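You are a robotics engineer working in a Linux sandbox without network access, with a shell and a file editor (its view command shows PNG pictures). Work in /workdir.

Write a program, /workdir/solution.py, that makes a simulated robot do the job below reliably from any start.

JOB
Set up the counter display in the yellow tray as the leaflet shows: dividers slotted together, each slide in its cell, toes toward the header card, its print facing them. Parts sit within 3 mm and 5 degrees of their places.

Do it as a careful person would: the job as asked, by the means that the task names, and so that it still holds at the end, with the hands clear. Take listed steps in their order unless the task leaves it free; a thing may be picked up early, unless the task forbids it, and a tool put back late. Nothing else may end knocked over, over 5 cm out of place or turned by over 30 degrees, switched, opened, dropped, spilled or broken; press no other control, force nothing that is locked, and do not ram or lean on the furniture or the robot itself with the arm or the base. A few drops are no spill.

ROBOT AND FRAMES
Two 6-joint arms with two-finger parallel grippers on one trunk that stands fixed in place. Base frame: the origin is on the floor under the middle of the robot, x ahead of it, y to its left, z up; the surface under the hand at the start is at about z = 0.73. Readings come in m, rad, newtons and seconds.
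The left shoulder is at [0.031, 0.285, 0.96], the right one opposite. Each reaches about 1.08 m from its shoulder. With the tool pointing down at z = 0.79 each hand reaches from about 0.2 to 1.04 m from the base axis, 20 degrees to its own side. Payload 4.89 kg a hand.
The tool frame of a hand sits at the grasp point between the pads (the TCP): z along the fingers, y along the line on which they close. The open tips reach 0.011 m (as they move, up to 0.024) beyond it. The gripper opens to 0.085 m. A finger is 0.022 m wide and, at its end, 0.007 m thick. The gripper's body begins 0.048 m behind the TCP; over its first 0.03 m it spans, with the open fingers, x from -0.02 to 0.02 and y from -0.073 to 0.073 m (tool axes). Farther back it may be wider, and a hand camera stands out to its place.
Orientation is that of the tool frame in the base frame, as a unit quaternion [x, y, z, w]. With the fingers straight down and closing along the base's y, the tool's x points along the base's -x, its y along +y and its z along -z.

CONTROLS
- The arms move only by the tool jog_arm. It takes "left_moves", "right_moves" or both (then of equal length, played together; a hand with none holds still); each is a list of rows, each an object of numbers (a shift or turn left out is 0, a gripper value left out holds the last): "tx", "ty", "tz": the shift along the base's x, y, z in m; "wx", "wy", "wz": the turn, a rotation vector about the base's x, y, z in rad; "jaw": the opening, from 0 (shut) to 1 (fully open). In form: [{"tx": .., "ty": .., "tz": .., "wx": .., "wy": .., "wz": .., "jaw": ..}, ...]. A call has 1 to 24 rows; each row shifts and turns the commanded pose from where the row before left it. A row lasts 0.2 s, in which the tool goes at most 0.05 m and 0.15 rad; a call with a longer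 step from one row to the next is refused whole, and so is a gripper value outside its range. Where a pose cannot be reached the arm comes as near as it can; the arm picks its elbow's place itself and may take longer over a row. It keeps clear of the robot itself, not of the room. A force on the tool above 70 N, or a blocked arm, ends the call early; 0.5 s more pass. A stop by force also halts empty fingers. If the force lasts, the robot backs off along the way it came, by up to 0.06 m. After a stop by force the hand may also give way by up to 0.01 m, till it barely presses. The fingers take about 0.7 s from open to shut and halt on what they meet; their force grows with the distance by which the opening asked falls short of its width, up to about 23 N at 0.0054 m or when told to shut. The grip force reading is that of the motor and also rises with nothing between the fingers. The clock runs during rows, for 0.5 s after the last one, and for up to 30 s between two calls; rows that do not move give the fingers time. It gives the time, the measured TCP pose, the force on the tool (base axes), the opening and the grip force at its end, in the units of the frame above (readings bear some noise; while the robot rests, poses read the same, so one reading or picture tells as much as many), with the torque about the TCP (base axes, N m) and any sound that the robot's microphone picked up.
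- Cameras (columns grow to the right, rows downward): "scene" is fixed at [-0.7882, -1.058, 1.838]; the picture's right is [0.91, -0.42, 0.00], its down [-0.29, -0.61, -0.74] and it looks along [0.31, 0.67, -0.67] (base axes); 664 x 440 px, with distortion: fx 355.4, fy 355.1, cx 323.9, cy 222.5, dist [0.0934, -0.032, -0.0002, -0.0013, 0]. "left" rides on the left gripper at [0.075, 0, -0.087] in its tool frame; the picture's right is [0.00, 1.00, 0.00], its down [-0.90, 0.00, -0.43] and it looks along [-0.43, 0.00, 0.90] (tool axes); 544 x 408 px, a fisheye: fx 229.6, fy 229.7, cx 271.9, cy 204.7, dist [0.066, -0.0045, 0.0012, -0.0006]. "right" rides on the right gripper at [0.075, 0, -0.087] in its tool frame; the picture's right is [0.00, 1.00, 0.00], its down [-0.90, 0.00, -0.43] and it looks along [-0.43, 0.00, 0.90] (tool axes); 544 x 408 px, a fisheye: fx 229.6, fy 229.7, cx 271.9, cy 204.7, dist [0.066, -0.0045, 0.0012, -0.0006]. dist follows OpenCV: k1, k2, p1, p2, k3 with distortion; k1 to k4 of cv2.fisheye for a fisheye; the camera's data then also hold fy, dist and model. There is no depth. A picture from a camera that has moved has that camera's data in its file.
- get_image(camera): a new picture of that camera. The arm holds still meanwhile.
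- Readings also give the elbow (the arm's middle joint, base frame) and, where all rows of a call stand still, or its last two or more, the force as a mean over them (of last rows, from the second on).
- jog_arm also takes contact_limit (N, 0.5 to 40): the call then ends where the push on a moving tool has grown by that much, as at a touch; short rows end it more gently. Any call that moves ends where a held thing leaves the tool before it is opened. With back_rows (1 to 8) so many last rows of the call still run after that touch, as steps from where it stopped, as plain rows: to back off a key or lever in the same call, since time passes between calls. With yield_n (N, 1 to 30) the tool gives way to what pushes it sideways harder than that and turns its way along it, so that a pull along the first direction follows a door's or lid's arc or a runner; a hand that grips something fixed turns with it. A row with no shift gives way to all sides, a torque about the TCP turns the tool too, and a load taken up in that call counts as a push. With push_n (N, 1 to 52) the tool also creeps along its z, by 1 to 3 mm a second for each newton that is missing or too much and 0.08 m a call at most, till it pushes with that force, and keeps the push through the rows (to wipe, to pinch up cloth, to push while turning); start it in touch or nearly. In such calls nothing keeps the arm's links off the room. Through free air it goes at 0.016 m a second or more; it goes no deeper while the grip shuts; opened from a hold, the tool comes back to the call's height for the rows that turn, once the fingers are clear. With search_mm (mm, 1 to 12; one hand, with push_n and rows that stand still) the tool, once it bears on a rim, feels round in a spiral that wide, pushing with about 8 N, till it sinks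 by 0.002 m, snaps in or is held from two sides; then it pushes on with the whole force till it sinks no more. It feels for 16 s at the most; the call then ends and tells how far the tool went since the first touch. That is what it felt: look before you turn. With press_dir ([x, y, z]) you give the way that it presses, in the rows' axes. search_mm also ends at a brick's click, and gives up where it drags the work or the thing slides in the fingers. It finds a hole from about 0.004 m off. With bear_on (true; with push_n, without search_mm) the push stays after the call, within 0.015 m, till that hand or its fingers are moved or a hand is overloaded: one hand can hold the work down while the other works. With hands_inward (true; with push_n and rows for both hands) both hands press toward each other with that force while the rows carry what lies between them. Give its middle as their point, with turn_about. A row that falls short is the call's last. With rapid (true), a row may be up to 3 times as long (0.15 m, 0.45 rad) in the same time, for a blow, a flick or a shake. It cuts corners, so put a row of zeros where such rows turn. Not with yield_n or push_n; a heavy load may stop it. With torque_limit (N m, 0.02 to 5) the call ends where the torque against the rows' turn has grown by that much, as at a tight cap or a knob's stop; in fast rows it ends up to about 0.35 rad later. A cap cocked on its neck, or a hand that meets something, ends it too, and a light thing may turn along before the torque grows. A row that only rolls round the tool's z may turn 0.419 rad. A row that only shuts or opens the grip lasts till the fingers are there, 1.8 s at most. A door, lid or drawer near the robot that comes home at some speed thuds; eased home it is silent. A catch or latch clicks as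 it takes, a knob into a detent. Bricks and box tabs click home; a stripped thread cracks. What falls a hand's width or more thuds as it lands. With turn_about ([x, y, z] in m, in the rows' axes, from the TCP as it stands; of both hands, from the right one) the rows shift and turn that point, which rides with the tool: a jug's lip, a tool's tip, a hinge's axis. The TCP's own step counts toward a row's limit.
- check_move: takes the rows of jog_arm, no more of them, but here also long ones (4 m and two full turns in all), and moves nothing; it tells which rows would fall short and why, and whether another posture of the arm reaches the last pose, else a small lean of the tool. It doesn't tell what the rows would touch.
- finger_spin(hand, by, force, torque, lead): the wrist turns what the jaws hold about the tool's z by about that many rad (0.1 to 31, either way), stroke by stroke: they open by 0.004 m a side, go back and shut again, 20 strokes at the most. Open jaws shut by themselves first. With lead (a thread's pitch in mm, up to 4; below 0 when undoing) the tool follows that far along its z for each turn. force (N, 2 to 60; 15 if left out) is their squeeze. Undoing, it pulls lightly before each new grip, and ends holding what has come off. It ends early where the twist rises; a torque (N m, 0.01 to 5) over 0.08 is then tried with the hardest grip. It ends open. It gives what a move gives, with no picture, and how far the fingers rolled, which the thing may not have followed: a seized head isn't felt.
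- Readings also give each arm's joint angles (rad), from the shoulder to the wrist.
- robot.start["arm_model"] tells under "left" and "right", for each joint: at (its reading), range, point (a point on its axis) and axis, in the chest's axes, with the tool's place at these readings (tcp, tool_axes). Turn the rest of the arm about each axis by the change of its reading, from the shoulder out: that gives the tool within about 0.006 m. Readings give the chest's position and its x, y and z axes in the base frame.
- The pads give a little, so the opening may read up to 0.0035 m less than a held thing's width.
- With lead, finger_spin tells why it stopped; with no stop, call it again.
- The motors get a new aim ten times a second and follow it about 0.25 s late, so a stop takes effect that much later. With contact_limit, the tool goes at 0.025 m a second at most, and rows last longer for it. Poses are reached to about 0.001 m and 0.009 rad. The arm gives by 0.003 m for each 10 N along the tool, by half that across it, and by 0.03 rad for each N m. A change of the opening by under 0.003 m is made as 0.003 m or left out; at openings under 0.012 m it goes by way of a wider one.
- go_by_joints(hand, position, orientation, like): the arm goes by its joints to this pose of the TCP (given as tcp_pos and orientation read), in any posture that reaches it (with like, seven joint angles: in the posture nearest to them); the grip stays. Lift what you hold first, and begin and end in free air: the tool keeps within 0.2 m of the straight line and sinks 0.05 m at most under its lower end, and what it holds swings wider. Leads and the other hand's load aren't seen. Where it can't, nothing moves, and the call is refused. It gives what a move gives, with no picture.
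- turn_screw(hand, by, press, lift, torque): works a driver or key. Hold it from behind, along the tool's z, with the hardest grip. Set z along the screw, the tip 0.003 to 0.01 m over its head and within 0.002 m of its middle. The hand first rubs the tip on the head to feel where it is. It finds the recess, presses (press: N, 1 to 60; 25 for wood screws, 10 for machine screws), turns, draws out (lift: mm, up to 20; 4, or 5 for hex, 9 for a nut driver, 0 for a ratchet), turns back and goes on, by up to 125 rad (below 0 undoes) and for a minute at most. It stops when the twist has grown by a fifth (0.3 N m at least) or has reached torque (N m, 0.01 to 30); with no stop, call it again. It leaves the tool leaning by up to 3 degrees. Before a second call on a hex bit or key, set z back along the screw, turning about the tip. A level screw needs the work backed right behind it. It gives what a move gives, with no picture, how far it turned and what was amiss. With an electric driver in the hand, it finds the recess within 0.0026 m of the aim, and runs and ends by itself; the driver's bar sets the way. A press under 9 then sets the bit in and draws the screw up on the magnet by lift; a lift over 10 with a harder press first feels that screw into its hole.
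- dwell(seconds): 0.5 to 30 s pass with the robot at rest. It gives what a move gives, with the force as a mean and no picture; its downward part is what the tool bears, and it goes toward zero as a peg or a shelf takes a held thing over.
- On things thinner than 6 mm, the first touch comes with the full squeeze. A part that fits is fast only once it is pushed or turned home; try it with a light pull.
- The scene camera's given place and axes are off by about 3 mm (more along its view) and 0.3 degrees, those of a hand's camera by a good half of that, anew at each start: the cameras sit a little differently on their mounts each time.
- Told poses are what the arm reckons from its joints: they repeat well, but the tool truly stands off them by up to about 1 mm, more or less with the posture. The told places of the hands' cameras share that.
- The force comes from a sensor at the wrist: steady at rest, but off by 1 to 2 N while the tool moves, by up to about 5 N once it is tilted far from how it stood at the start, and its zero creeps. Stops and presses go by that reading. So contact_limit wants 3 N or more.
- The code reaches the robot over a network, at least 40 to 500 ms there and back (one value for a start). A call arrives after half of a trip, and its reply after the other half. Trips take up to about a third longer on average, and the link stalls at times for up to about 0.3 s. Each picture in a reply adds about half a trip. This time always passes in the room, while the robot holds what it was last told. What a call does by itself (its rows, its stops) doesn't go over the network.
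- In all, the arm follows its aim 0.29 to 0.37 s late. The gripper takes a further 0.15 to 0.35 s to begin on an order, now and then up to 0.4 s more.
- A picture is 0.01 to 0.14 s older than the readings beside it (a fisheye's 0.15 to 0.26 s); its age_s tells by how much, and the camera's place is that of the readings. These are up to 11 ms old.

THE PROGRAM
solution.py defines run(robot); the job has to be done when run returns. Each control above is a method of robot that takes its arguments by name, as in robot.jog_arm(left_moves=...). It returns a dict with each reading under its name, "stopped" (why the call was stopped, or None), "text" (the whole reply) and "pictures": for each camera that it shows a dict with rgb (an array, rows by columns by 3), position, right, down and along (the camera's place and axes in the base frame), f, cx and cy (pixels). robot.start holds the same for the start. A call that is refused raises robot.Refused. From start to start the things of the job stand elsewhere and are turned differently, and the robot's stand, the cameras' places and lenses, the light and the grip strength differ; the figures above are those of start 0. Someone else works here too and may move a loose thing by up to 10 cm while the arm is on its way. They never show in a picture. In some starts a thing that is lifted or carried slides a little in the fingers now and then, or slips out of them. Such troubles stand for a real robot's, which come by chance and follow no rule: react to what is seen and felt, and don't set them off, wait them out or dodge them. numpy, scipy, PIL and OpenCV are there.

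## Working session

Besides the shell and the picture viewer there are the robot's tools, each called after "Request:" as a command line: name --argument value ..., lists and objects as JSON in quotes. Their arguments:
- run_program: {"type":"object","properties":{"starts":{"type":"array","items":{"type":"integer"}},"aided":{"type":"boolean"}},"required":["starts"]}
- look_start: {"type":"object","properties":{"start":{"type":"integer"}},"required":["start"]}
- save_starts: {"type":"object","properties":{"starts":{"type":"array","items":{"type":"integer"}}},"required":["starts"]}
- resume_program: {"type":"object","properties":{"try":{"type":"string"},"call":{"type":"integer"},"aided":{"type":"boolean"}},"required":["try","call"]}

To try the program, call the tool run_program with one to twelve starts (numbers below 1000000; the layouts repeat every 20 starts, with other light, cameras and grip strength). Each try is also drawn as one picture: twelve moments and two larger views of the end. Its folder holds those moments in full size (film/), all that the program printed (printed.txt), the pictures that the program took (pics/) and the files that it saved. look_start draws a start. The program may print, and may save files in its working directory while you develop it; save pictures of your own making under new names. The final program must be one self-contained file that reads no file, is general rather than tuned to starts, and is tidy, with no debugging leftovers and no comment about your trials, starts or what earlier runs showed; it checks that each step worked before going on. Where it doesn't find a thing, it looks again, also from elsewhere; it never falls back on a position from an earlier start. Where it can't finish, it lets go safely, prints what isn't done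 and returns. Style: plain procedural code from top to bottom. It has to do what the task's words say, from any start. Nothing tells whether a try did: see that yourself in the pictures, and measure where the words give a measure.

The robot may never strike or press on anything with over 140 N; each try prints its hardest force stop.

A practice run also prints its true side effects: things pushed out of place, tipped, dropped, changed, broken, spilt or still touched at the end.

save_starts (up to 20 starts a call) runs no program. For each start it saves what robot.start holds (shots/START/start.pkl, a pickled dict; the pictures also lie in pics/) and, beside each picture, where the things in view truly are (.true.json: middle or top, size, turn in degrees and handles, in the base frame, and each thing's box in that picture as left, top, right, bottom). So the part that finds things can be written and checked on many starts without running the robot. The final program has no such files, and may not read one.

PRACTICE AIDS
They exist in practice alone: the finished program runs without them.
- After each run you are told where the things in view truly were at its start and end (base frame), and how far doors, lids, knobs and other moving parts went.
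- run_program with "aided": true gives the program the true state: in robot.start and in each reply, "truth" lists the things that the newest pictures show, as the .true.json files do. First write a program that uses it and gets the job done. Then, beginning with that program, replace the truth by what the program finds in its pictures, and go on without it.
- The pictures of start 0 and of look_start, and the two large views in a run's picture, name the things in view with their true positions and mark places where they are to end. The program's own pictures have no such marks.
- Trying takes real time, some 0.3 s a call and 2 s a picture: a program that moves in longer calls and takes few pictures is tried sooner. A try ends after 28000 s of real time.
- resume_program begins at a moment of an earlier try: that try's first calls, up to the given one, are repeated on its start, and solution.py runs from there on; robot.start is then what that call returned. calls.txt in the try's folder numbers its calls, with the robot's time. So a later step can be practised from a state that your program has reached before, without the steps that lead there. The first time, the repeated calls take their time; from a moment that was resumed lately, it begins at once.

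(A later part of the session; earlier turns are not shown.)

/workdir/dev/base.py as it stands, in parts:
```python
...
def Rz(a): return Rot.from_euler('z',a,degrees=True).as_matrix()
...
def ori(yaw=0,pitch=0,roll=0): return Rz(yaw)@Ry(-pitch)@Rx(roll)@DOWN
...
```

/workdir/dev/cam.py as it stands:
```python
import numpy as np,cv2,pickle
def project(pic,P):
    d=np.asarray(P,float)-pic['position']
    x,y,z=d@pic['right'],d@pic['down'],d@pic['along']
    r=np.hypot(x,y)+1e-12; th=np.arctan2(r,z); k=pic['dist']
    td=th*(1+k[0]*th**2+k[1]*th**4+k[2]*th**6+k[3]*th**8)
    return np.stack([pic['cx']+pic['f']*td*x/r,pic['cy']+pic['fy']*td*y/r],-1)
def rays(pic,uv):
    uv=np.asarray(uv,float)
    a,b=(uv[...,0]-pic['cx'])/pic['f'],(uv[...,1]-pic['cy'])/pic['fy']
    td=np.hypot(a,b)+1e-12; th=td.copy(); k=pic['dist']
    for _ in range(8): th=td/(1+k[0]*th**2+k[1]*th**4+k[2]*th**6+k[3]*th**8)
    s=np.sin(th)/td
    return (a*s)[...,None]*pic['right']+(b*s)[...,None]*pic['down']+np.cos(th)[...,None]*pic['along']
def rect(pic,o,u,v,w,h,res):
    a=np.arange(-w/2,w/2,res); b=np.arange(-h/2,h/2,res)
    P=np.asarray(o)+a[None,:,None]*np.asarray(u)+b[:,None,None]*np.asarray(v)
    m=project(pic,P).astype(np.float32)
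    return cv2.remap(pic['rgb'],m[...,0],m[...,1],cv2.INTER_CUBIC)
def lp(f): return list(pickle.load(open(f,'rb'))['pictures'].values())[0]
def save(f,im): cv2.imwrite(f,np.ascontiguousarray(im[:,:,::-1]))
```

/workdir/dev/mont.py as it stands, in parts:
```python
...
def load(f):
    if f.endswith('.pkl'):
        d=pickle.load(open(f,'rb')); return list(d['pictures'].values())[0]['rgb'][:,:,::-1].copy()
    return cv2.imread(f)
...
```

View /tmp/a.png

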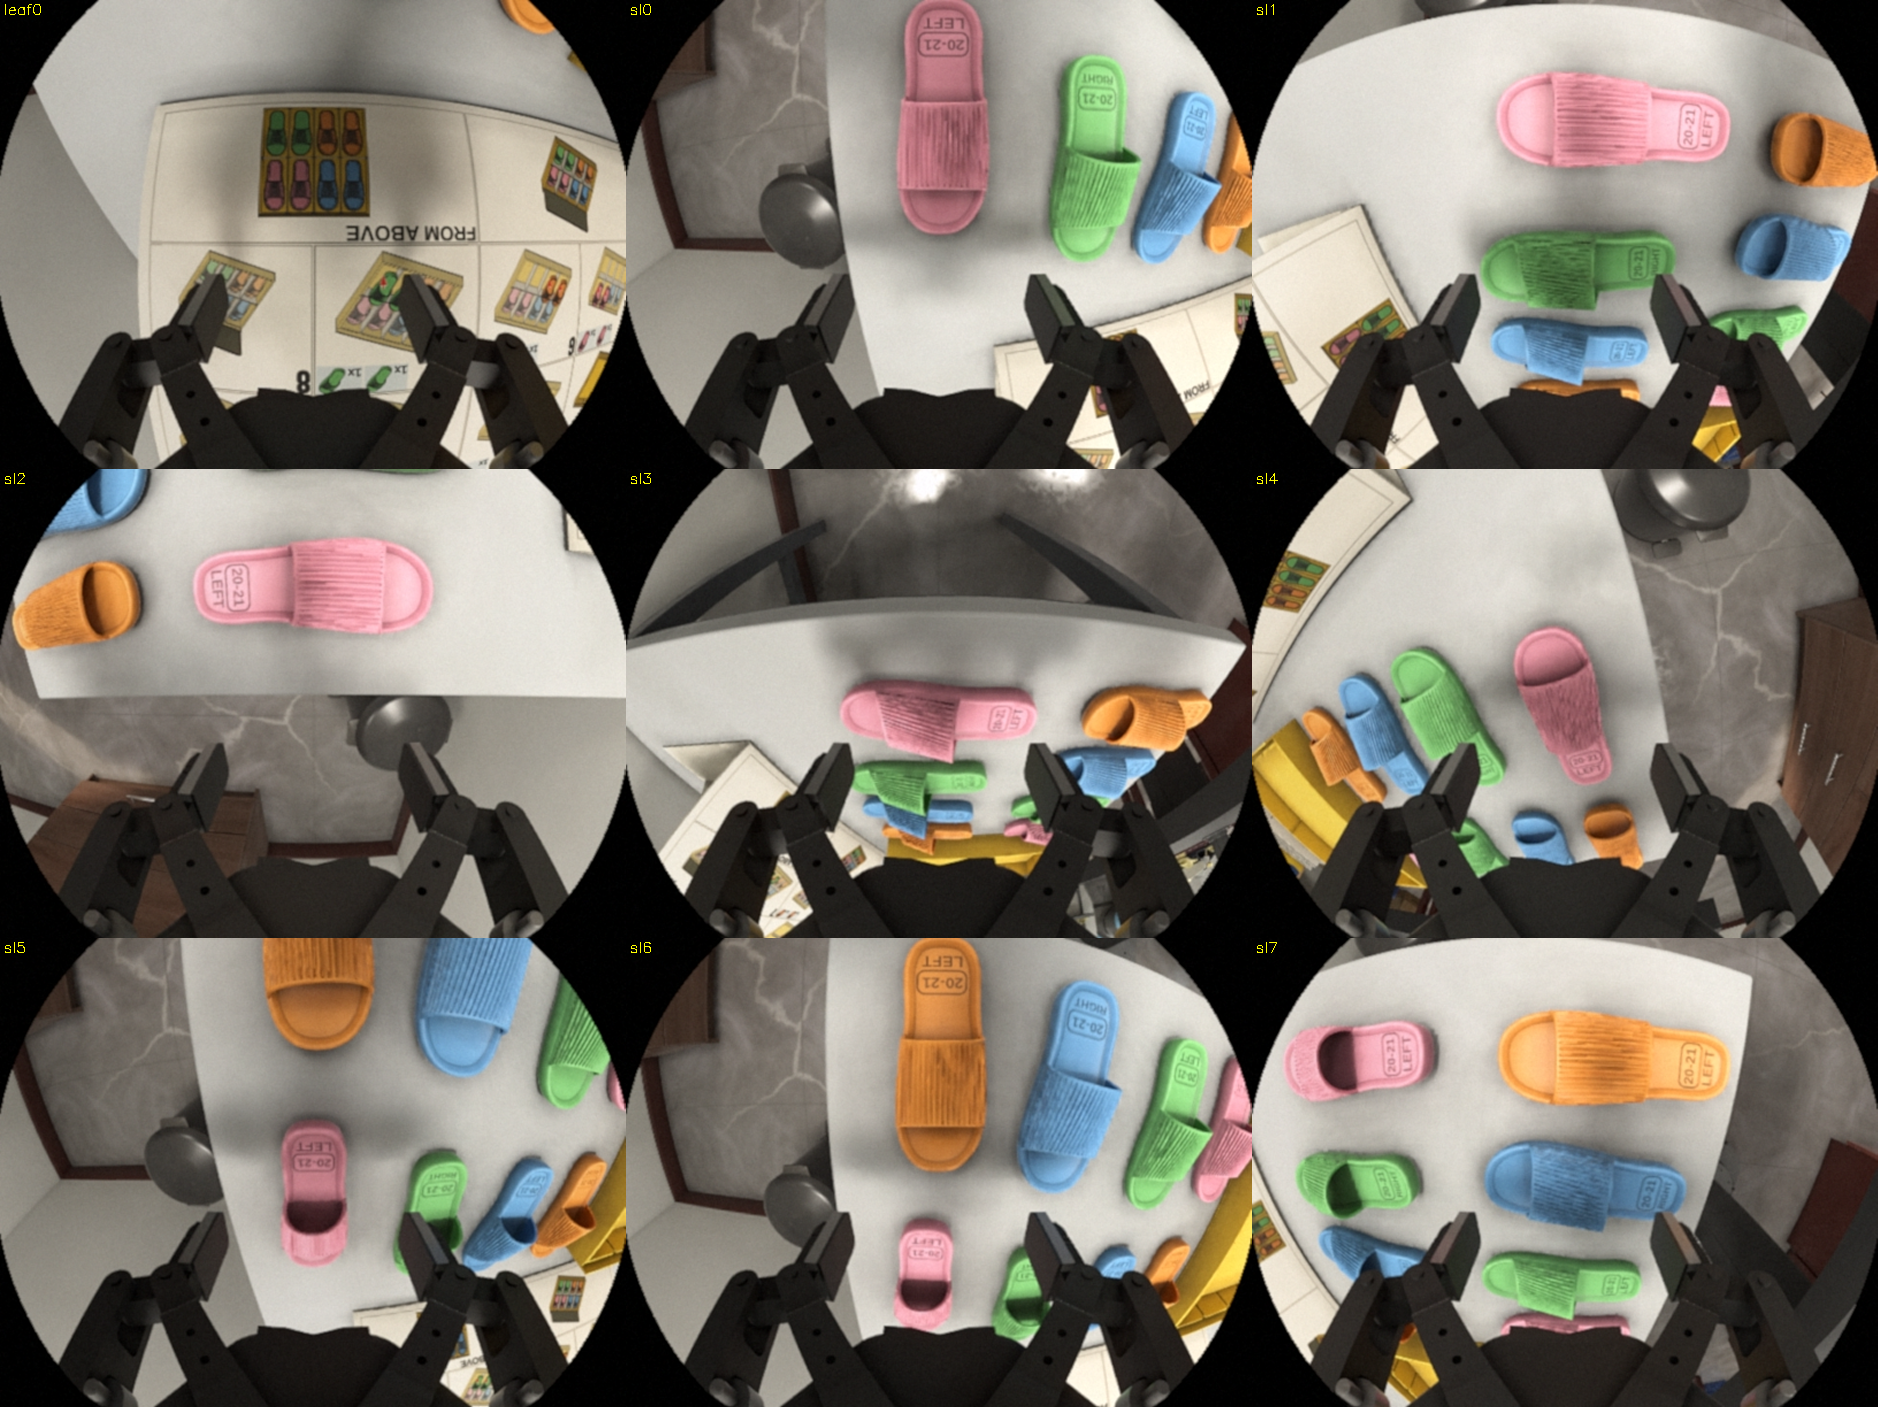

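View /tmp/b.png

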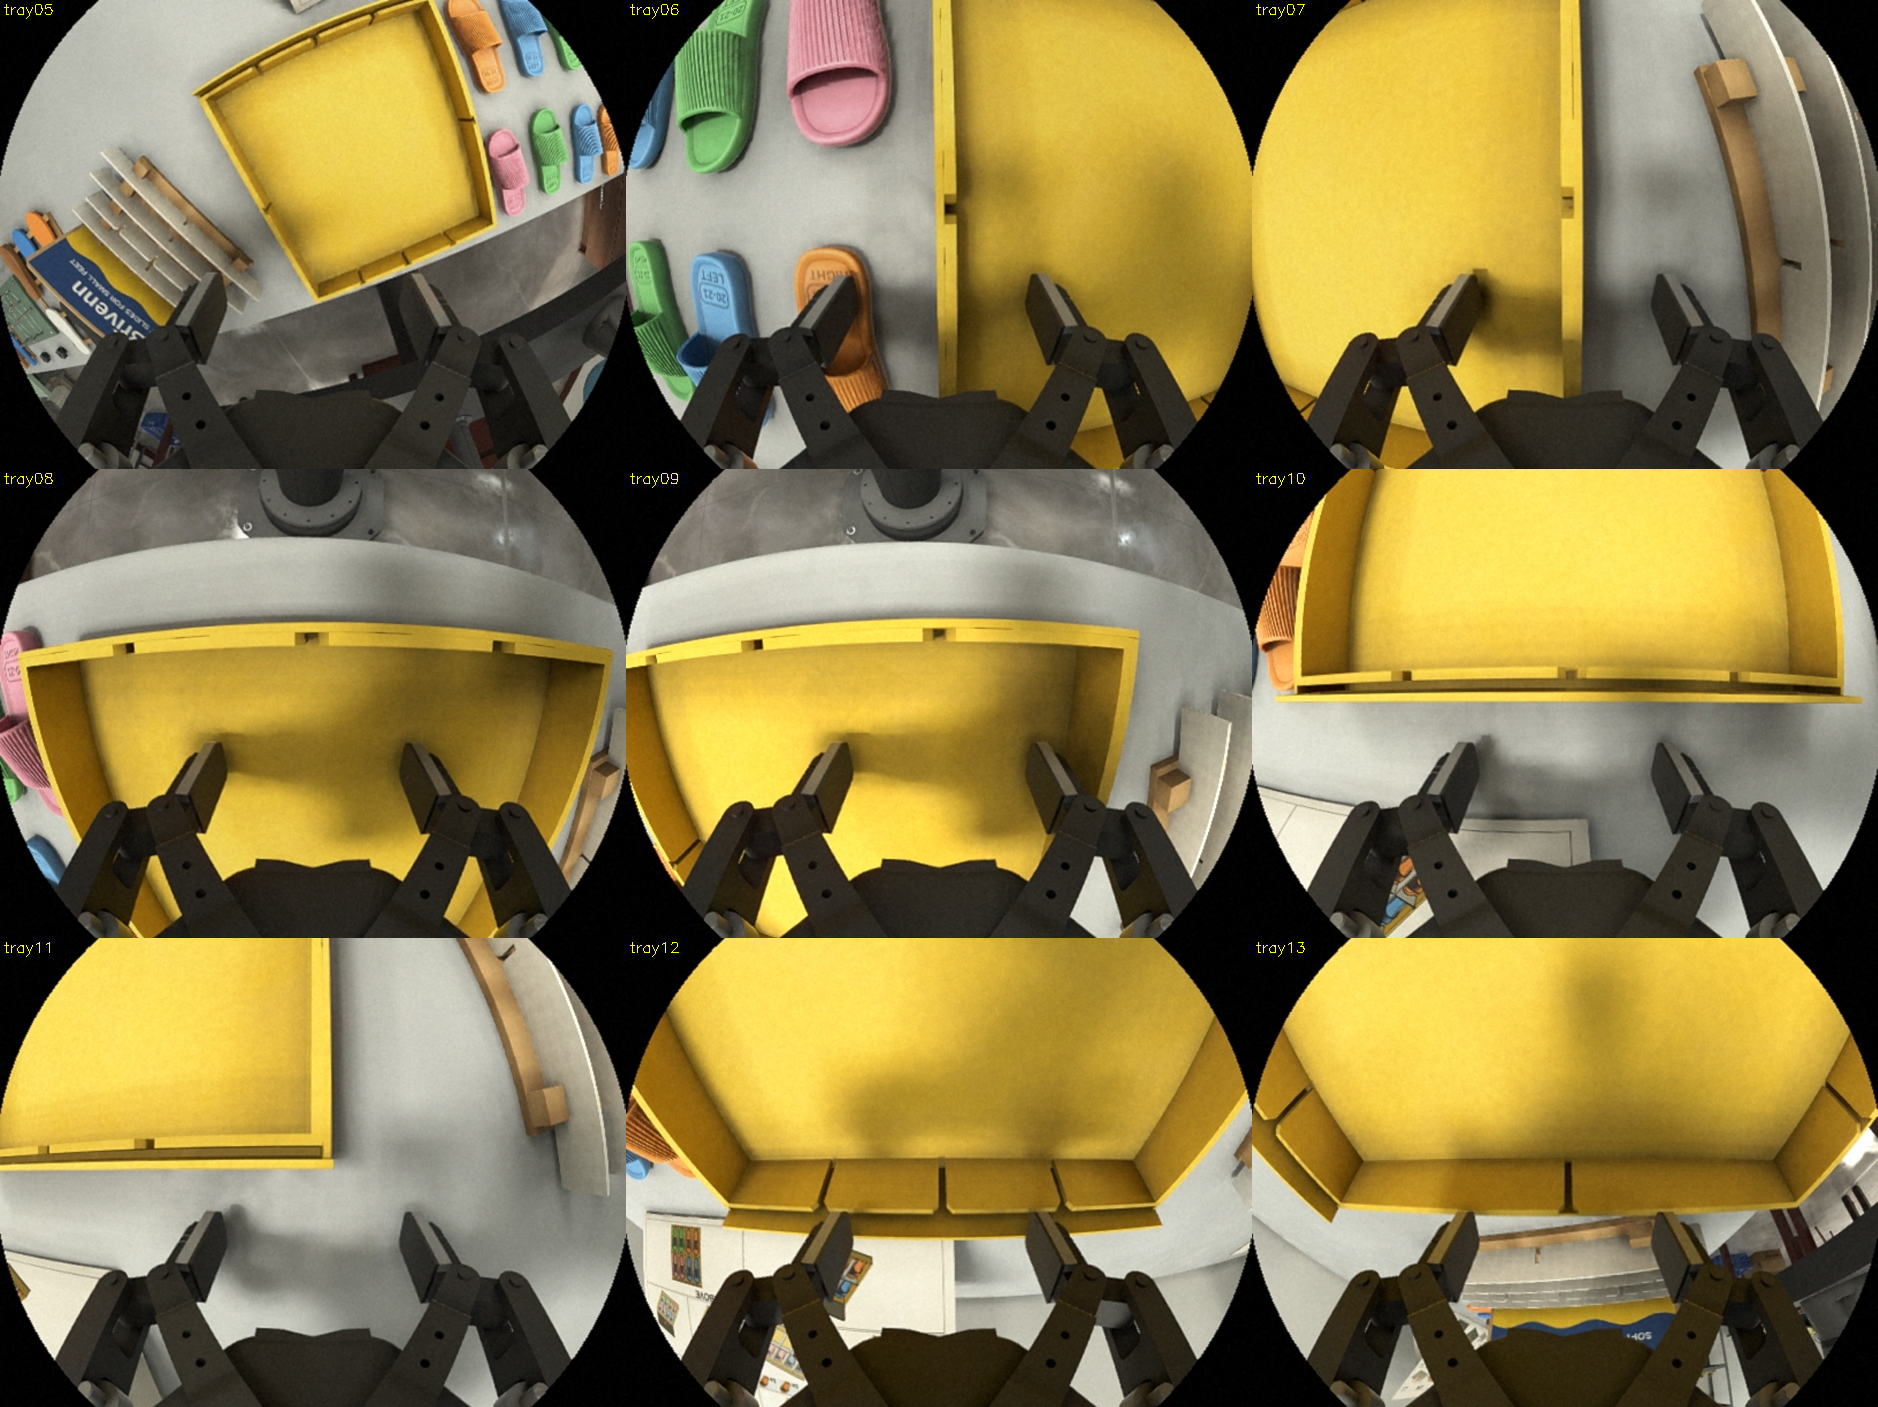

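```bash
cd /workdir; python3 - <<'E'
import sys; sys.path.insert(0,'dev')
from cam import *
R='runs/004_start0/'
p=lp(R+'leaf0.pkl')
im=p['rgb'][85:195,215:330][::-1,::-1].astype(float)
im=np.clip((im/im.max())**0.8*300,0,255).astype(np.uint8)
im=cv2.resize(im,None,fx=8,fy=8,interpolation=cv2.INTER_CUBIC)
ims=[rect(lp(R+f),c,[0,-1,0],[-1,0,0],0.08,0.176,0.0002) for f,c in (('sl0.pkl',[0.65,-0.419,0.746]),('sl1.pkl',[0.65,-0.419,0.746]))]
print(im.shape,[i.shape for i in ims])
save('/tmp/a.png',np.hstack([im]+[i[:880] for i in ims]))
E
```

```text
(880, 920, 3) [(880, 400, 3), (880, 400, 3)]
```

View /tmp/a.png

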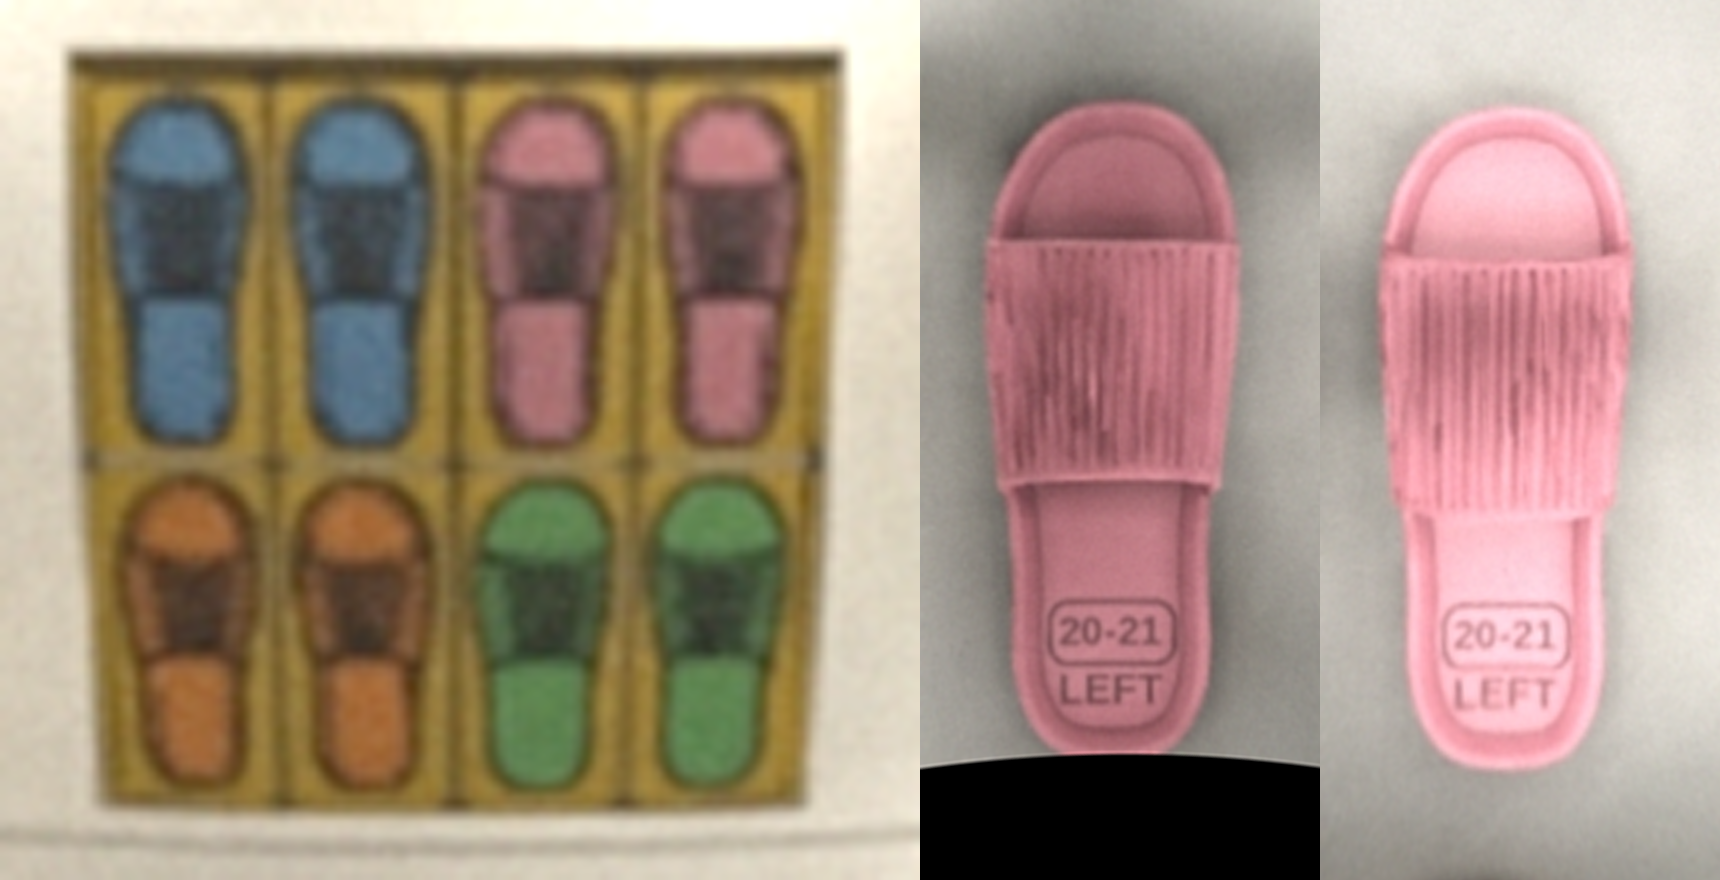

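```bash
cd /workdir; cat >> dev/cam.py <<'E'
def grid(im,res,step,x0=0,y0=0):
    im=im.copy(); h,w=im.shape[:2]
    for k in range(-60,61):
        c=int(round(w/2+(k*step-x0)/res))
        if 0<=c<w:
            cv2.line(im,(c,0),(c,8),(255,0,0),1); cv2.line(im,(c,h-8),(c,h),(255,0,0),1)
            cv2.putText(im,'%g'%round(k*step*1000,1),(c-10,20),0,0.35,(255,0,0),1)
        r=int(round(h/2+(k*step-y0)/res))
        if 0<=r<h:
            cv2.line(im,(0,r),(8,r),(255,0,0),1); cv2.line(im,(w-8,r),(w,r),(255,0,0),1)
            cv2.putText(im,'%g'%round(k*step*1000,1),(9,r+4),0,0.35,(255,0,0),1)
    return im
E
python3 - <<'E'
import sys; sys.path.insert(0,'dev')
from cam import *
R='runs/004_start0/'
a=np.radians(2); X=np.array([np.cos(a),np.sin(a),0]); Y=np.array([-np.sin(a),np.cos(a),0]); Z=np.array([0,0,1.]); c=np.array([0.5795,0.034,0.73])
def top(f,x,y,z=0.040):
    return grid(rect(lp(R+f),c+x*X+y*Y+z*Z,Y,X,0.036,0.036,0.00008),0.00008,0.004,y,x)
r1=np.hstack([top('tray07.pkl',0,0.135),top('tray08.pkl',-0.148,0),top('tray10.pkl',0.148,0),top('tray11.pkl',0.148,0.13)])
def side(f,o,u,x0=0):
    return grid(rect(lp(R+f),o+0.028*Z,u,Z,0.036*2,0.036*2,0.00016),0.00016,0.008,x0,0.028)
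r2=np.hstack([side('tray12.pkl',c+0.14*X,Y),side('tray13.pkl',c+0.133*Y,X),side('tray12.pkl',c+0.14*X+0.11*Y,Y,0.11),side('tray13.pkl',c+0.133*Y+0.125*X,X,0.125)])
save('/tmp/a.png',np.vstack([r1[:450,:1800],r2[:450,:1800]]))
E
```

```text
(no output)
```

View /tmp/a.png

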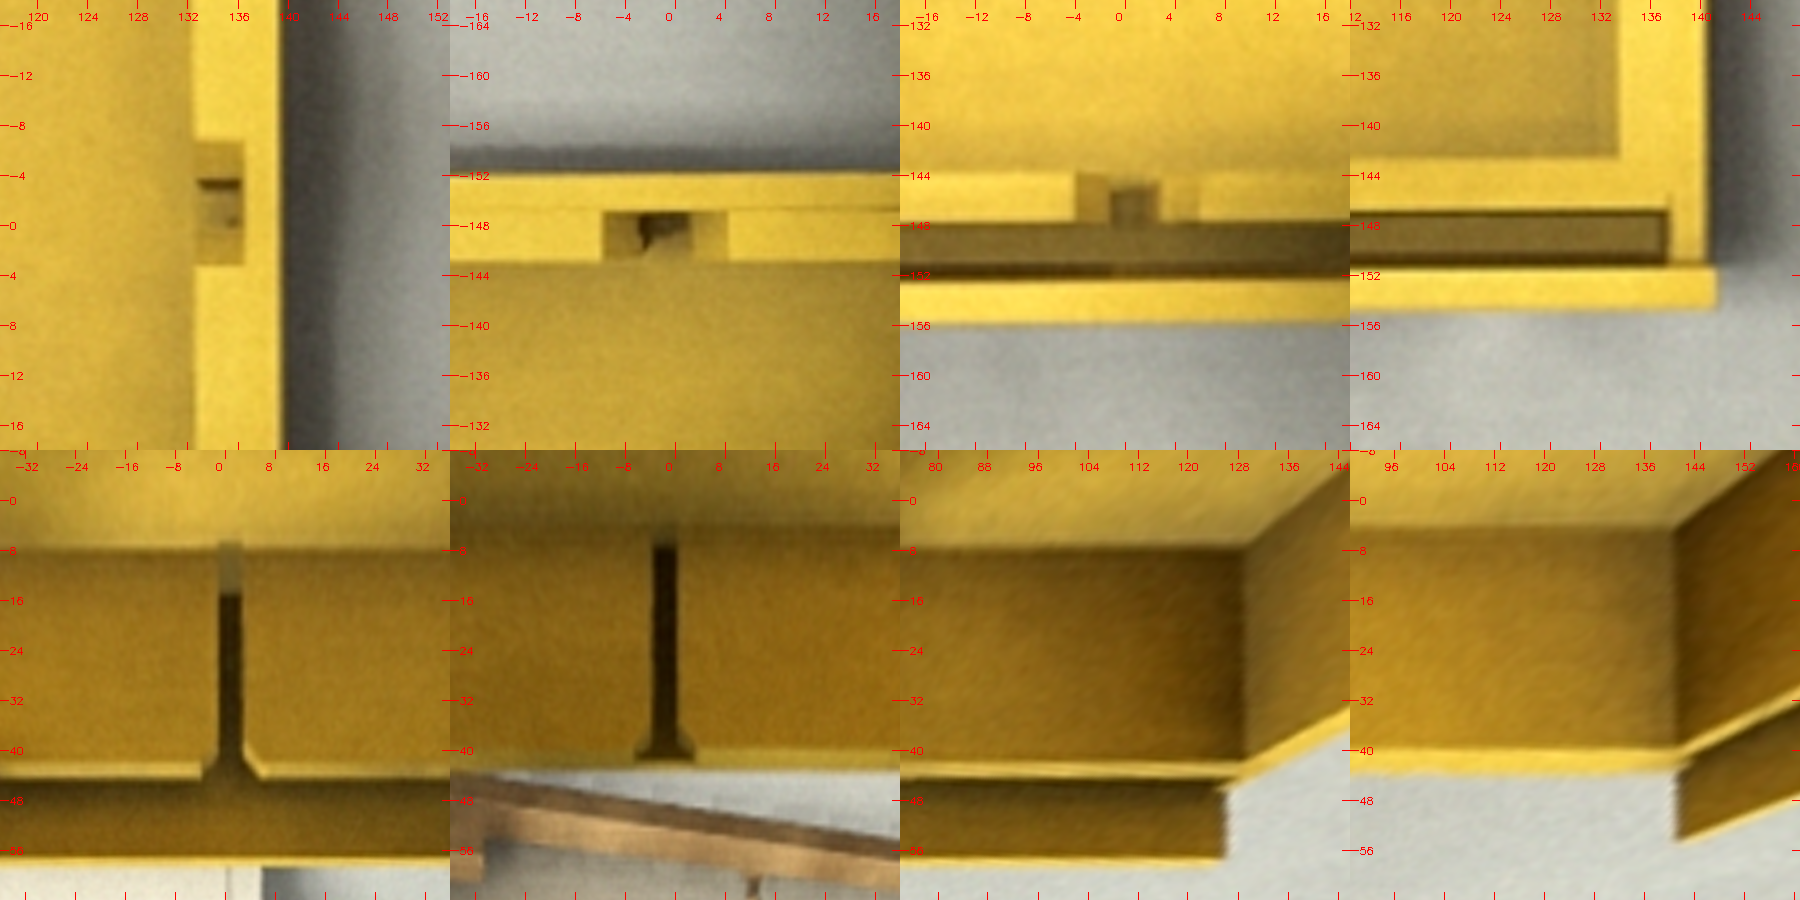

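```bash
cd /workdir; cat > dev/reach.py <<'E'
import sys,json,pickle; sys.path.insert(0,'dev')
from base import *
def slack(h,p,R):
    s=1 if h=='left' else -1
    b=np.array([0.06,0.42*s,0.96]); w=np.array(p)-0.242*R[:,2]-b
    phi=np.arctan2(w[1],w[0])+s*np.arcsin(0.127/np.hypot(*w[:2]))
    n=np.array([-np.sin(phi),np.cos(phi),0]); rad=np.array([np.cos(phi),np.sin(phi),0])
    a=np.cross(R[:,2],n); a/=np.linalg.norm(a)
    w1=w-0.1*a
    return 0.817-np.hypot(w1@rad,w1[2]), np.degrees(np.arctan2(a@R[:,1],-a@R[:,0]))
def truth(s):
    T={}
    for c in ('scene','left','right'):
        for t in json.load(open(f'/workdir/shots/{s}/pics/000_{c}.true.json'))['things']:
            T[(t['name'],tuple(t['centre']))]=t
    return list(T.values())
if __name__=='__main__':
    d=pickle.load(open('shots/0/start.pkl','rb'))
    for h in('left','right'):
        m=d['arm_model'][h]; P=np.array(m['point']); A=np.array(m['axis'])
        print(np.linalg.norm(np.cross(P[3]-P[1],A[1])),np.linalg.norm(np.cross(P[4]-P[3],A[1])),(P[6]-P[0])@A[1],(P[6]-P[5])@A[5],(np.array(m['tcp'])-P[5])@A[6], slack(h,d[h+'_tcp_pos'],Rot.from_quat(d[h+'_orientation']).as_matrix()),np.degrees(m['at'][6]),0.817-np.linalg.norm(np.cross(P[4]-P[1],A[1])))
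    for s in range(20):
        T=truth(s); t=T[0]; c=np.array(t['centre']); y=(t['yaw']+180)%180-90; c[2]=0.73
        H=[slack('left',c+Rz(y)@[0.1485,off,0.135],ori(y-90,p))[0] for off,p in((0,0),(0.0,30),(0.05,30),(0.09,35),(0.05,45))]
        cells=[[slack(h,c+Rz(y)@[0.085,yy,0.045],ori(y-90,0))[0] for yy in (0.1,0.0335,-0.0335,-0.1)] for h in('left','right')]
        sl=min(slack('right',np.array(k['centre'])+Rz(k['yaw']+90)@[0.014,0,0.02],ori(90))[0] for k in T if 'slide' in k['name'])
        print(s,c[:2],y,'hdr',np.round(np.array(H)*1000),'cells',np.round(np.array(cells)*1000).tolist(),'slide',round(sl*1000),'div',round(1000*slack('left',c+Rz(y)@[-0.025,-0.067,0.05],ori(y))[0]))
E
python3 dev/reach.py; python3 - <<'E'
import pickle,cv2,numpy as np
ims=[]
for s in range(10,20):
    d=pickle.load(open(f'/workdir/shots/{s}/start.pkl','rb'))
    im=d['pictures']['right']['rgb'][:,:,::-1].copy()
    cv2.putText(im,str(s),(5,20),0,0.7,(0,255,255),2)
    ims.append(im)
for s in (13,17):
    ims.append(pickle.load(open(f'/workdir/shots/{s}/start.pkl','rb'))['pictures']['left']['rgb'][:,:,::-1])
cv2.imwrite(f'/tmp/a.png',np.vstack([np.hstack(ims[i*3:i*3+3]) for i in range(4)]))
E
```

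```text
0.42500509008986587 0.39202203707737215 -0.13387159999999998 0.09999165000000006 -0.24201856 (np.float64(0.28991408378824257), np.float64(-12.994647409355935)) 12.159883286061461 0.29126170376573035
0.4249821905009578 0.39202926714964137 0.1340898 -0.09998826000000002 0.24197473999999997 (np.float64(0.2505301652659051), np.float64(-9.702406133058716)) -10.320115805896387 0.2517051469611685
0 [0.579 0.034] 2.0 hdr [143. 207. 225. 244. 246.] cells [[262.0, 229.0, 191.0, 149.0], [106.0, 148.0, 187.0, 221.0]] slide 249 div 253
1 [0.672 0.055] -1.0 hdr [ 67. 117. 130. 143. 145.] cells [[177.0, 152.0, 122.0, 87.0], [20.0, 62.0, 101.0, 136.0]] slide 71 div 197
2 [ 0.775 -0.012] -1.0 hdr [-54.  -2.  13.  28.  30.] cells [[56.0, 29.0, -2.0, -37.0], [-25.0, 10.0, 42.0, 69.0]] slide 32 div 74
3 [ 0.673 -0.068] 1.0 hdr [  9.  76.  98. 121. 121.] cells [[128.0, 93.0, 53.0, 11.0], [94.0, 127.0, 157.0, 181.0]] slide 126 div 115
4 [0.582 0.162] -3.0 hdr [190. 225. 230. 233. 237.] cells [[293.0, 276.0, 253.0, 224.0], [11.0, 62.0, 111.0, 157.0]] slide 201 div 337
5 [0.72  0.154] 3.0 hdr [ 64. 105. 114. 122. 124.] cells [[168.0, 148.0, 122.0, 92.0], [-80.0, -39.0, -1.0, 34.0]] slide 67 div 204
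6 [0.773 0.041] 5.0 hdr [-23.  34.  50.  68.  69.] cells [[90.0, 61.0, 27.0, -10.0], [-49.0, -16.0, 13.0, 37.0]] slide 60 div 98
7 [0.705 0.001] 8.0 hdr [ 26.  95. 117. 141. 141.] cells [[146.0, 109.0, 68.0, 25.0], [33.0, 63.0, 89.0, 110.0]] slide 169 div 127
8 [ 0.74  -0.013] -2.0 hdr [-24.  28.  42.  58.  59.] cells [[86.0, 59.0, 27.0, -7.0], [5.0, 42.0, 75.0, 105.0]] slide 28 div 103
9 [ 0.705 -0.006] -3.0 hdr [ 8. 60. 74. 89. 91.] cells [[119.0, 92.0, 61.0, 26.0], [30.0, 69.0, 105.0, 137.0]] slide 108 div 136
10 [0.727 0.135] 1.0 hdr [ 49.  89.  98. 105. 108.] cells [[153.0, 133.0, 108.0, 79.0], [-74.0, -32.0, 7.0, 43.0]] slide 89 div 192
11 [ 0.624 -0.012] 1.0 hdr [ 80. 145. 164. 184. 185.] cells [[199.0, 165.0, 127.0, 85.0], [101.0, 140.0, 175.0, 205.0]] slide 221 div 189
12 [0.74  0.089] -2.0 hdr [18. 58. 67. 75. 78.] cells [[121.0, 102.0, 77.0, 48.0], [-55.0, -13.0, 26.0, 61.0]] slide 129 div 161
13 [0.833 0.092] -1.0 hdr [-66. -29. -20. -12. -10.] cells [[34.0, 16.0, -7.0, -34.0], [-131.0, -93.0, -58.0, -26.0]] slide 45 div 79
14 [0.687 0.132] 2.0 hdr [ 87. 130. 140. 149. 152.] cells [[193.0, 171.0, 144.0, 112.0], [-41.0, 1.0, 41.0, 76.0]] slide 122 div 224
15 [ 0.669 -0.058] 4.0 hdr [ 22.  93. 117. 142. 141.] cells [[144.0, 106.0, 64.0, 19.0], [94.0, 125.0, 153.0, 175.0]] slide 110 div 121
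16 [0.758 0.082] -2.0 hdr [-1. 39. 48. 57. 59.] cells [[102.0, 82.0, 57.0, 28.0], [-65.0, -24.0, 14.0, 48.0]] slide 27 div 142
17 [0.84  0.006] 1.0 hdr [-102.  -52.  -38.  -23.  -22.] cells [[6.0, -20.0, -50.0, -84.0], [-88.0, -56.0, -27.0, -3.0]] slide 2 div 27
18 [0.691 0.041] 4.0 hdr [ 50. 109. 126. 144. 146.] cells [[166.0, 135.0, 99.0, 61.0], [16.0, 53.0, 86.0, 114.0]] slide 125 div 168
19 [0.781 0.083] 1.0 hdr [-19.  25.  36.  47.  50.] cells [[86.0, 64.0, 37.0, 6.0], [-83.0, -45.0, -10.0, 21.0]] slide 18 div 118
```

View /tmp/a.png

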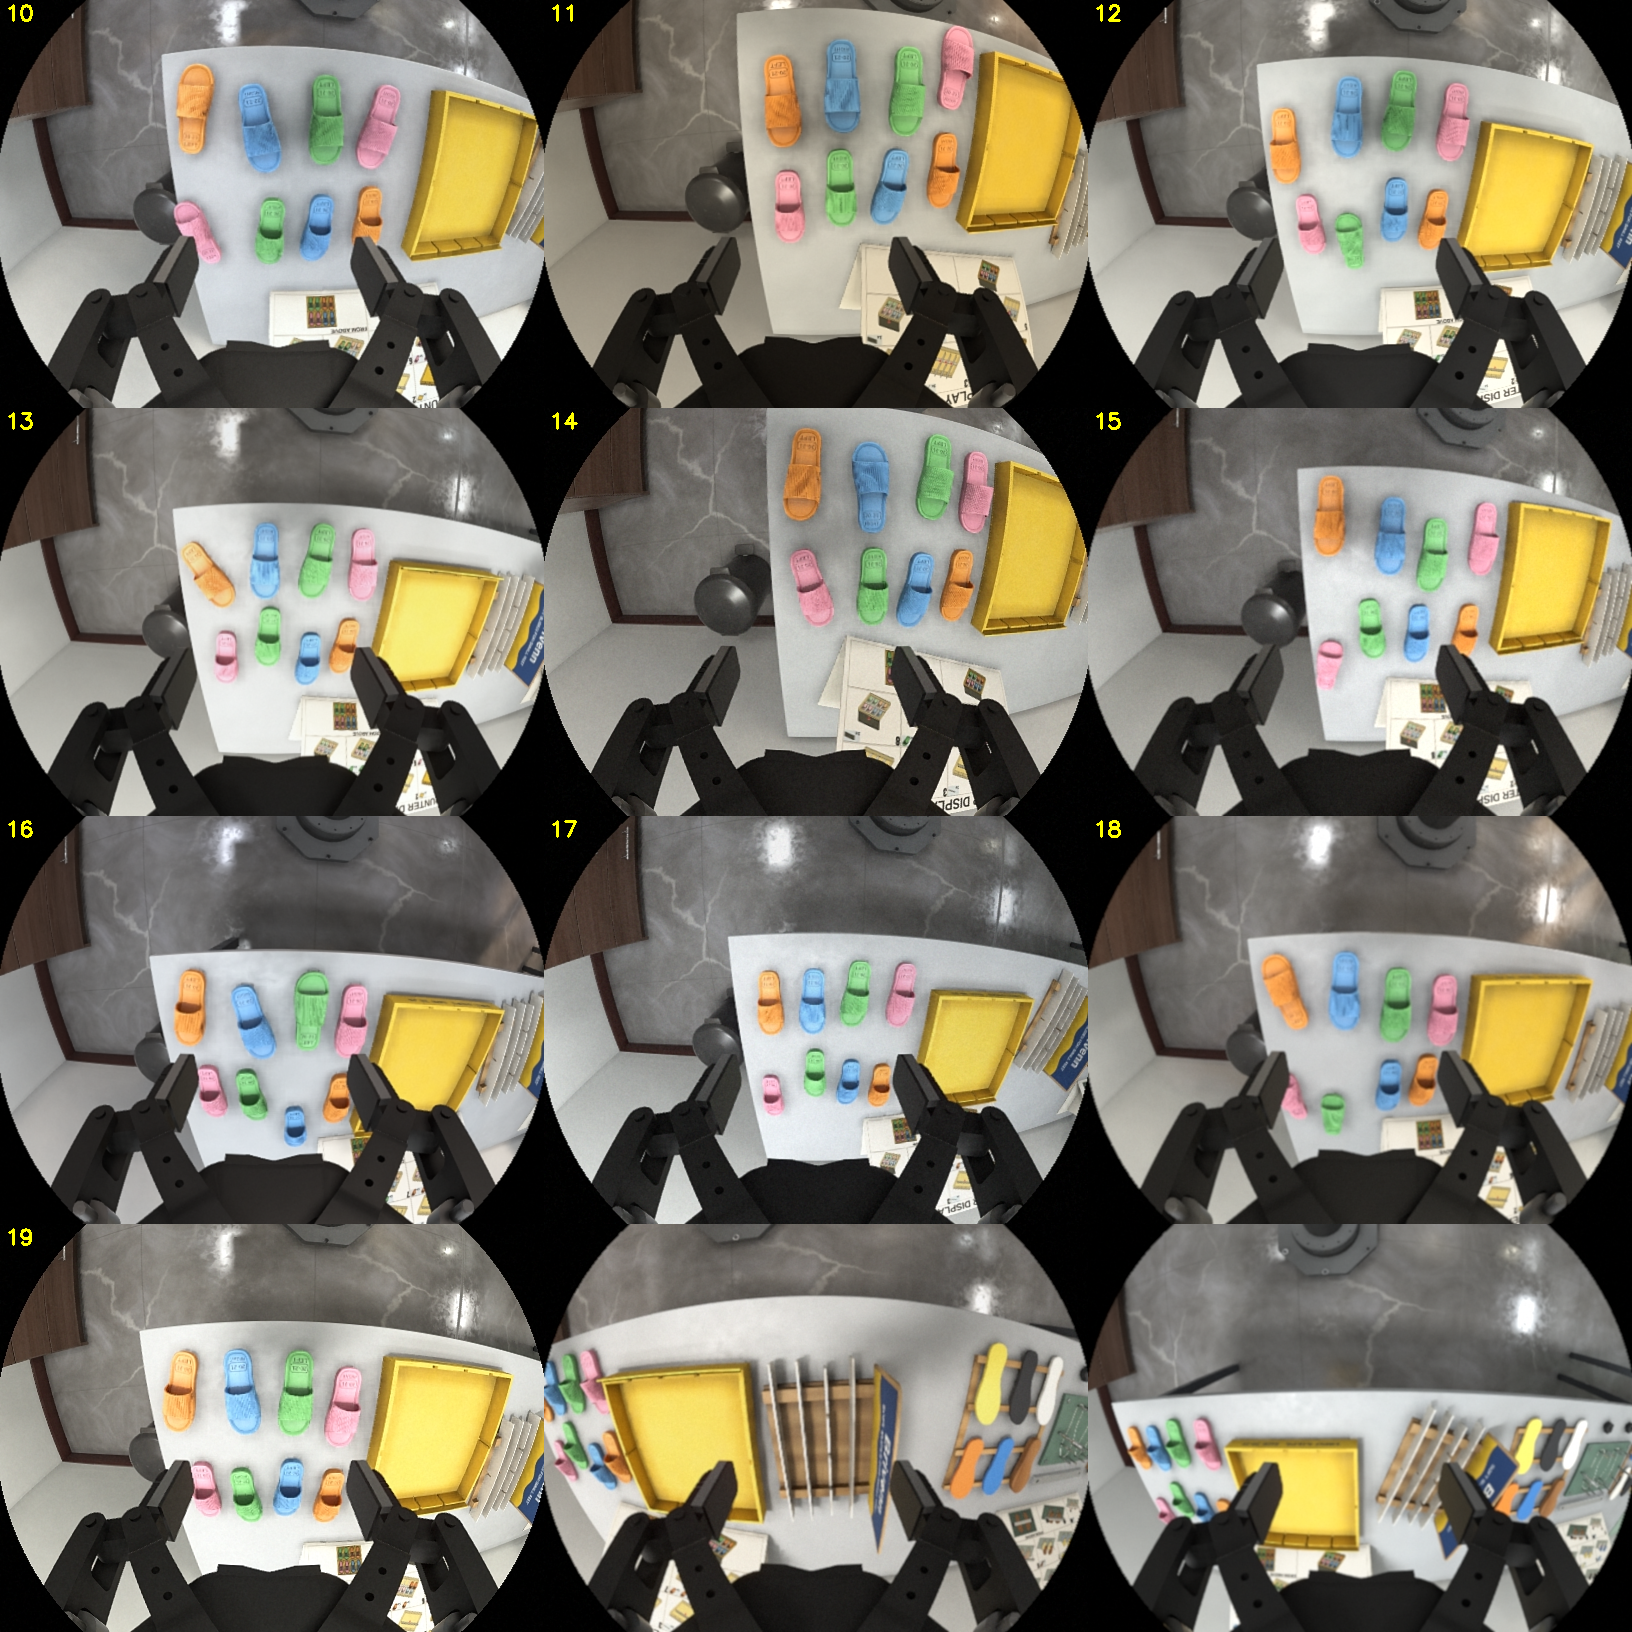

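```bash
cd /workdir; python3 - <<'E'
import sys; sys.path.insert(0,'dev')
from cam import *
from reach import truth
ims=[]
for s,h in ((5,'left'),(13,'right'),(10,'left'),(19,'left')):
    p=pickle.load(open(f'shots/{s}/start.pkl','rb'))['pictures'][h]
    c=np.array(truth(s)[0]['centre']); c[2]=0.77
    ims.append(rect(p,c,[0,-1,0],[-1,0,0],0.36,0.4,0.0008))
save('/tmp/a.png',np.hstack(ims))
E
```

```text
(no output)
```

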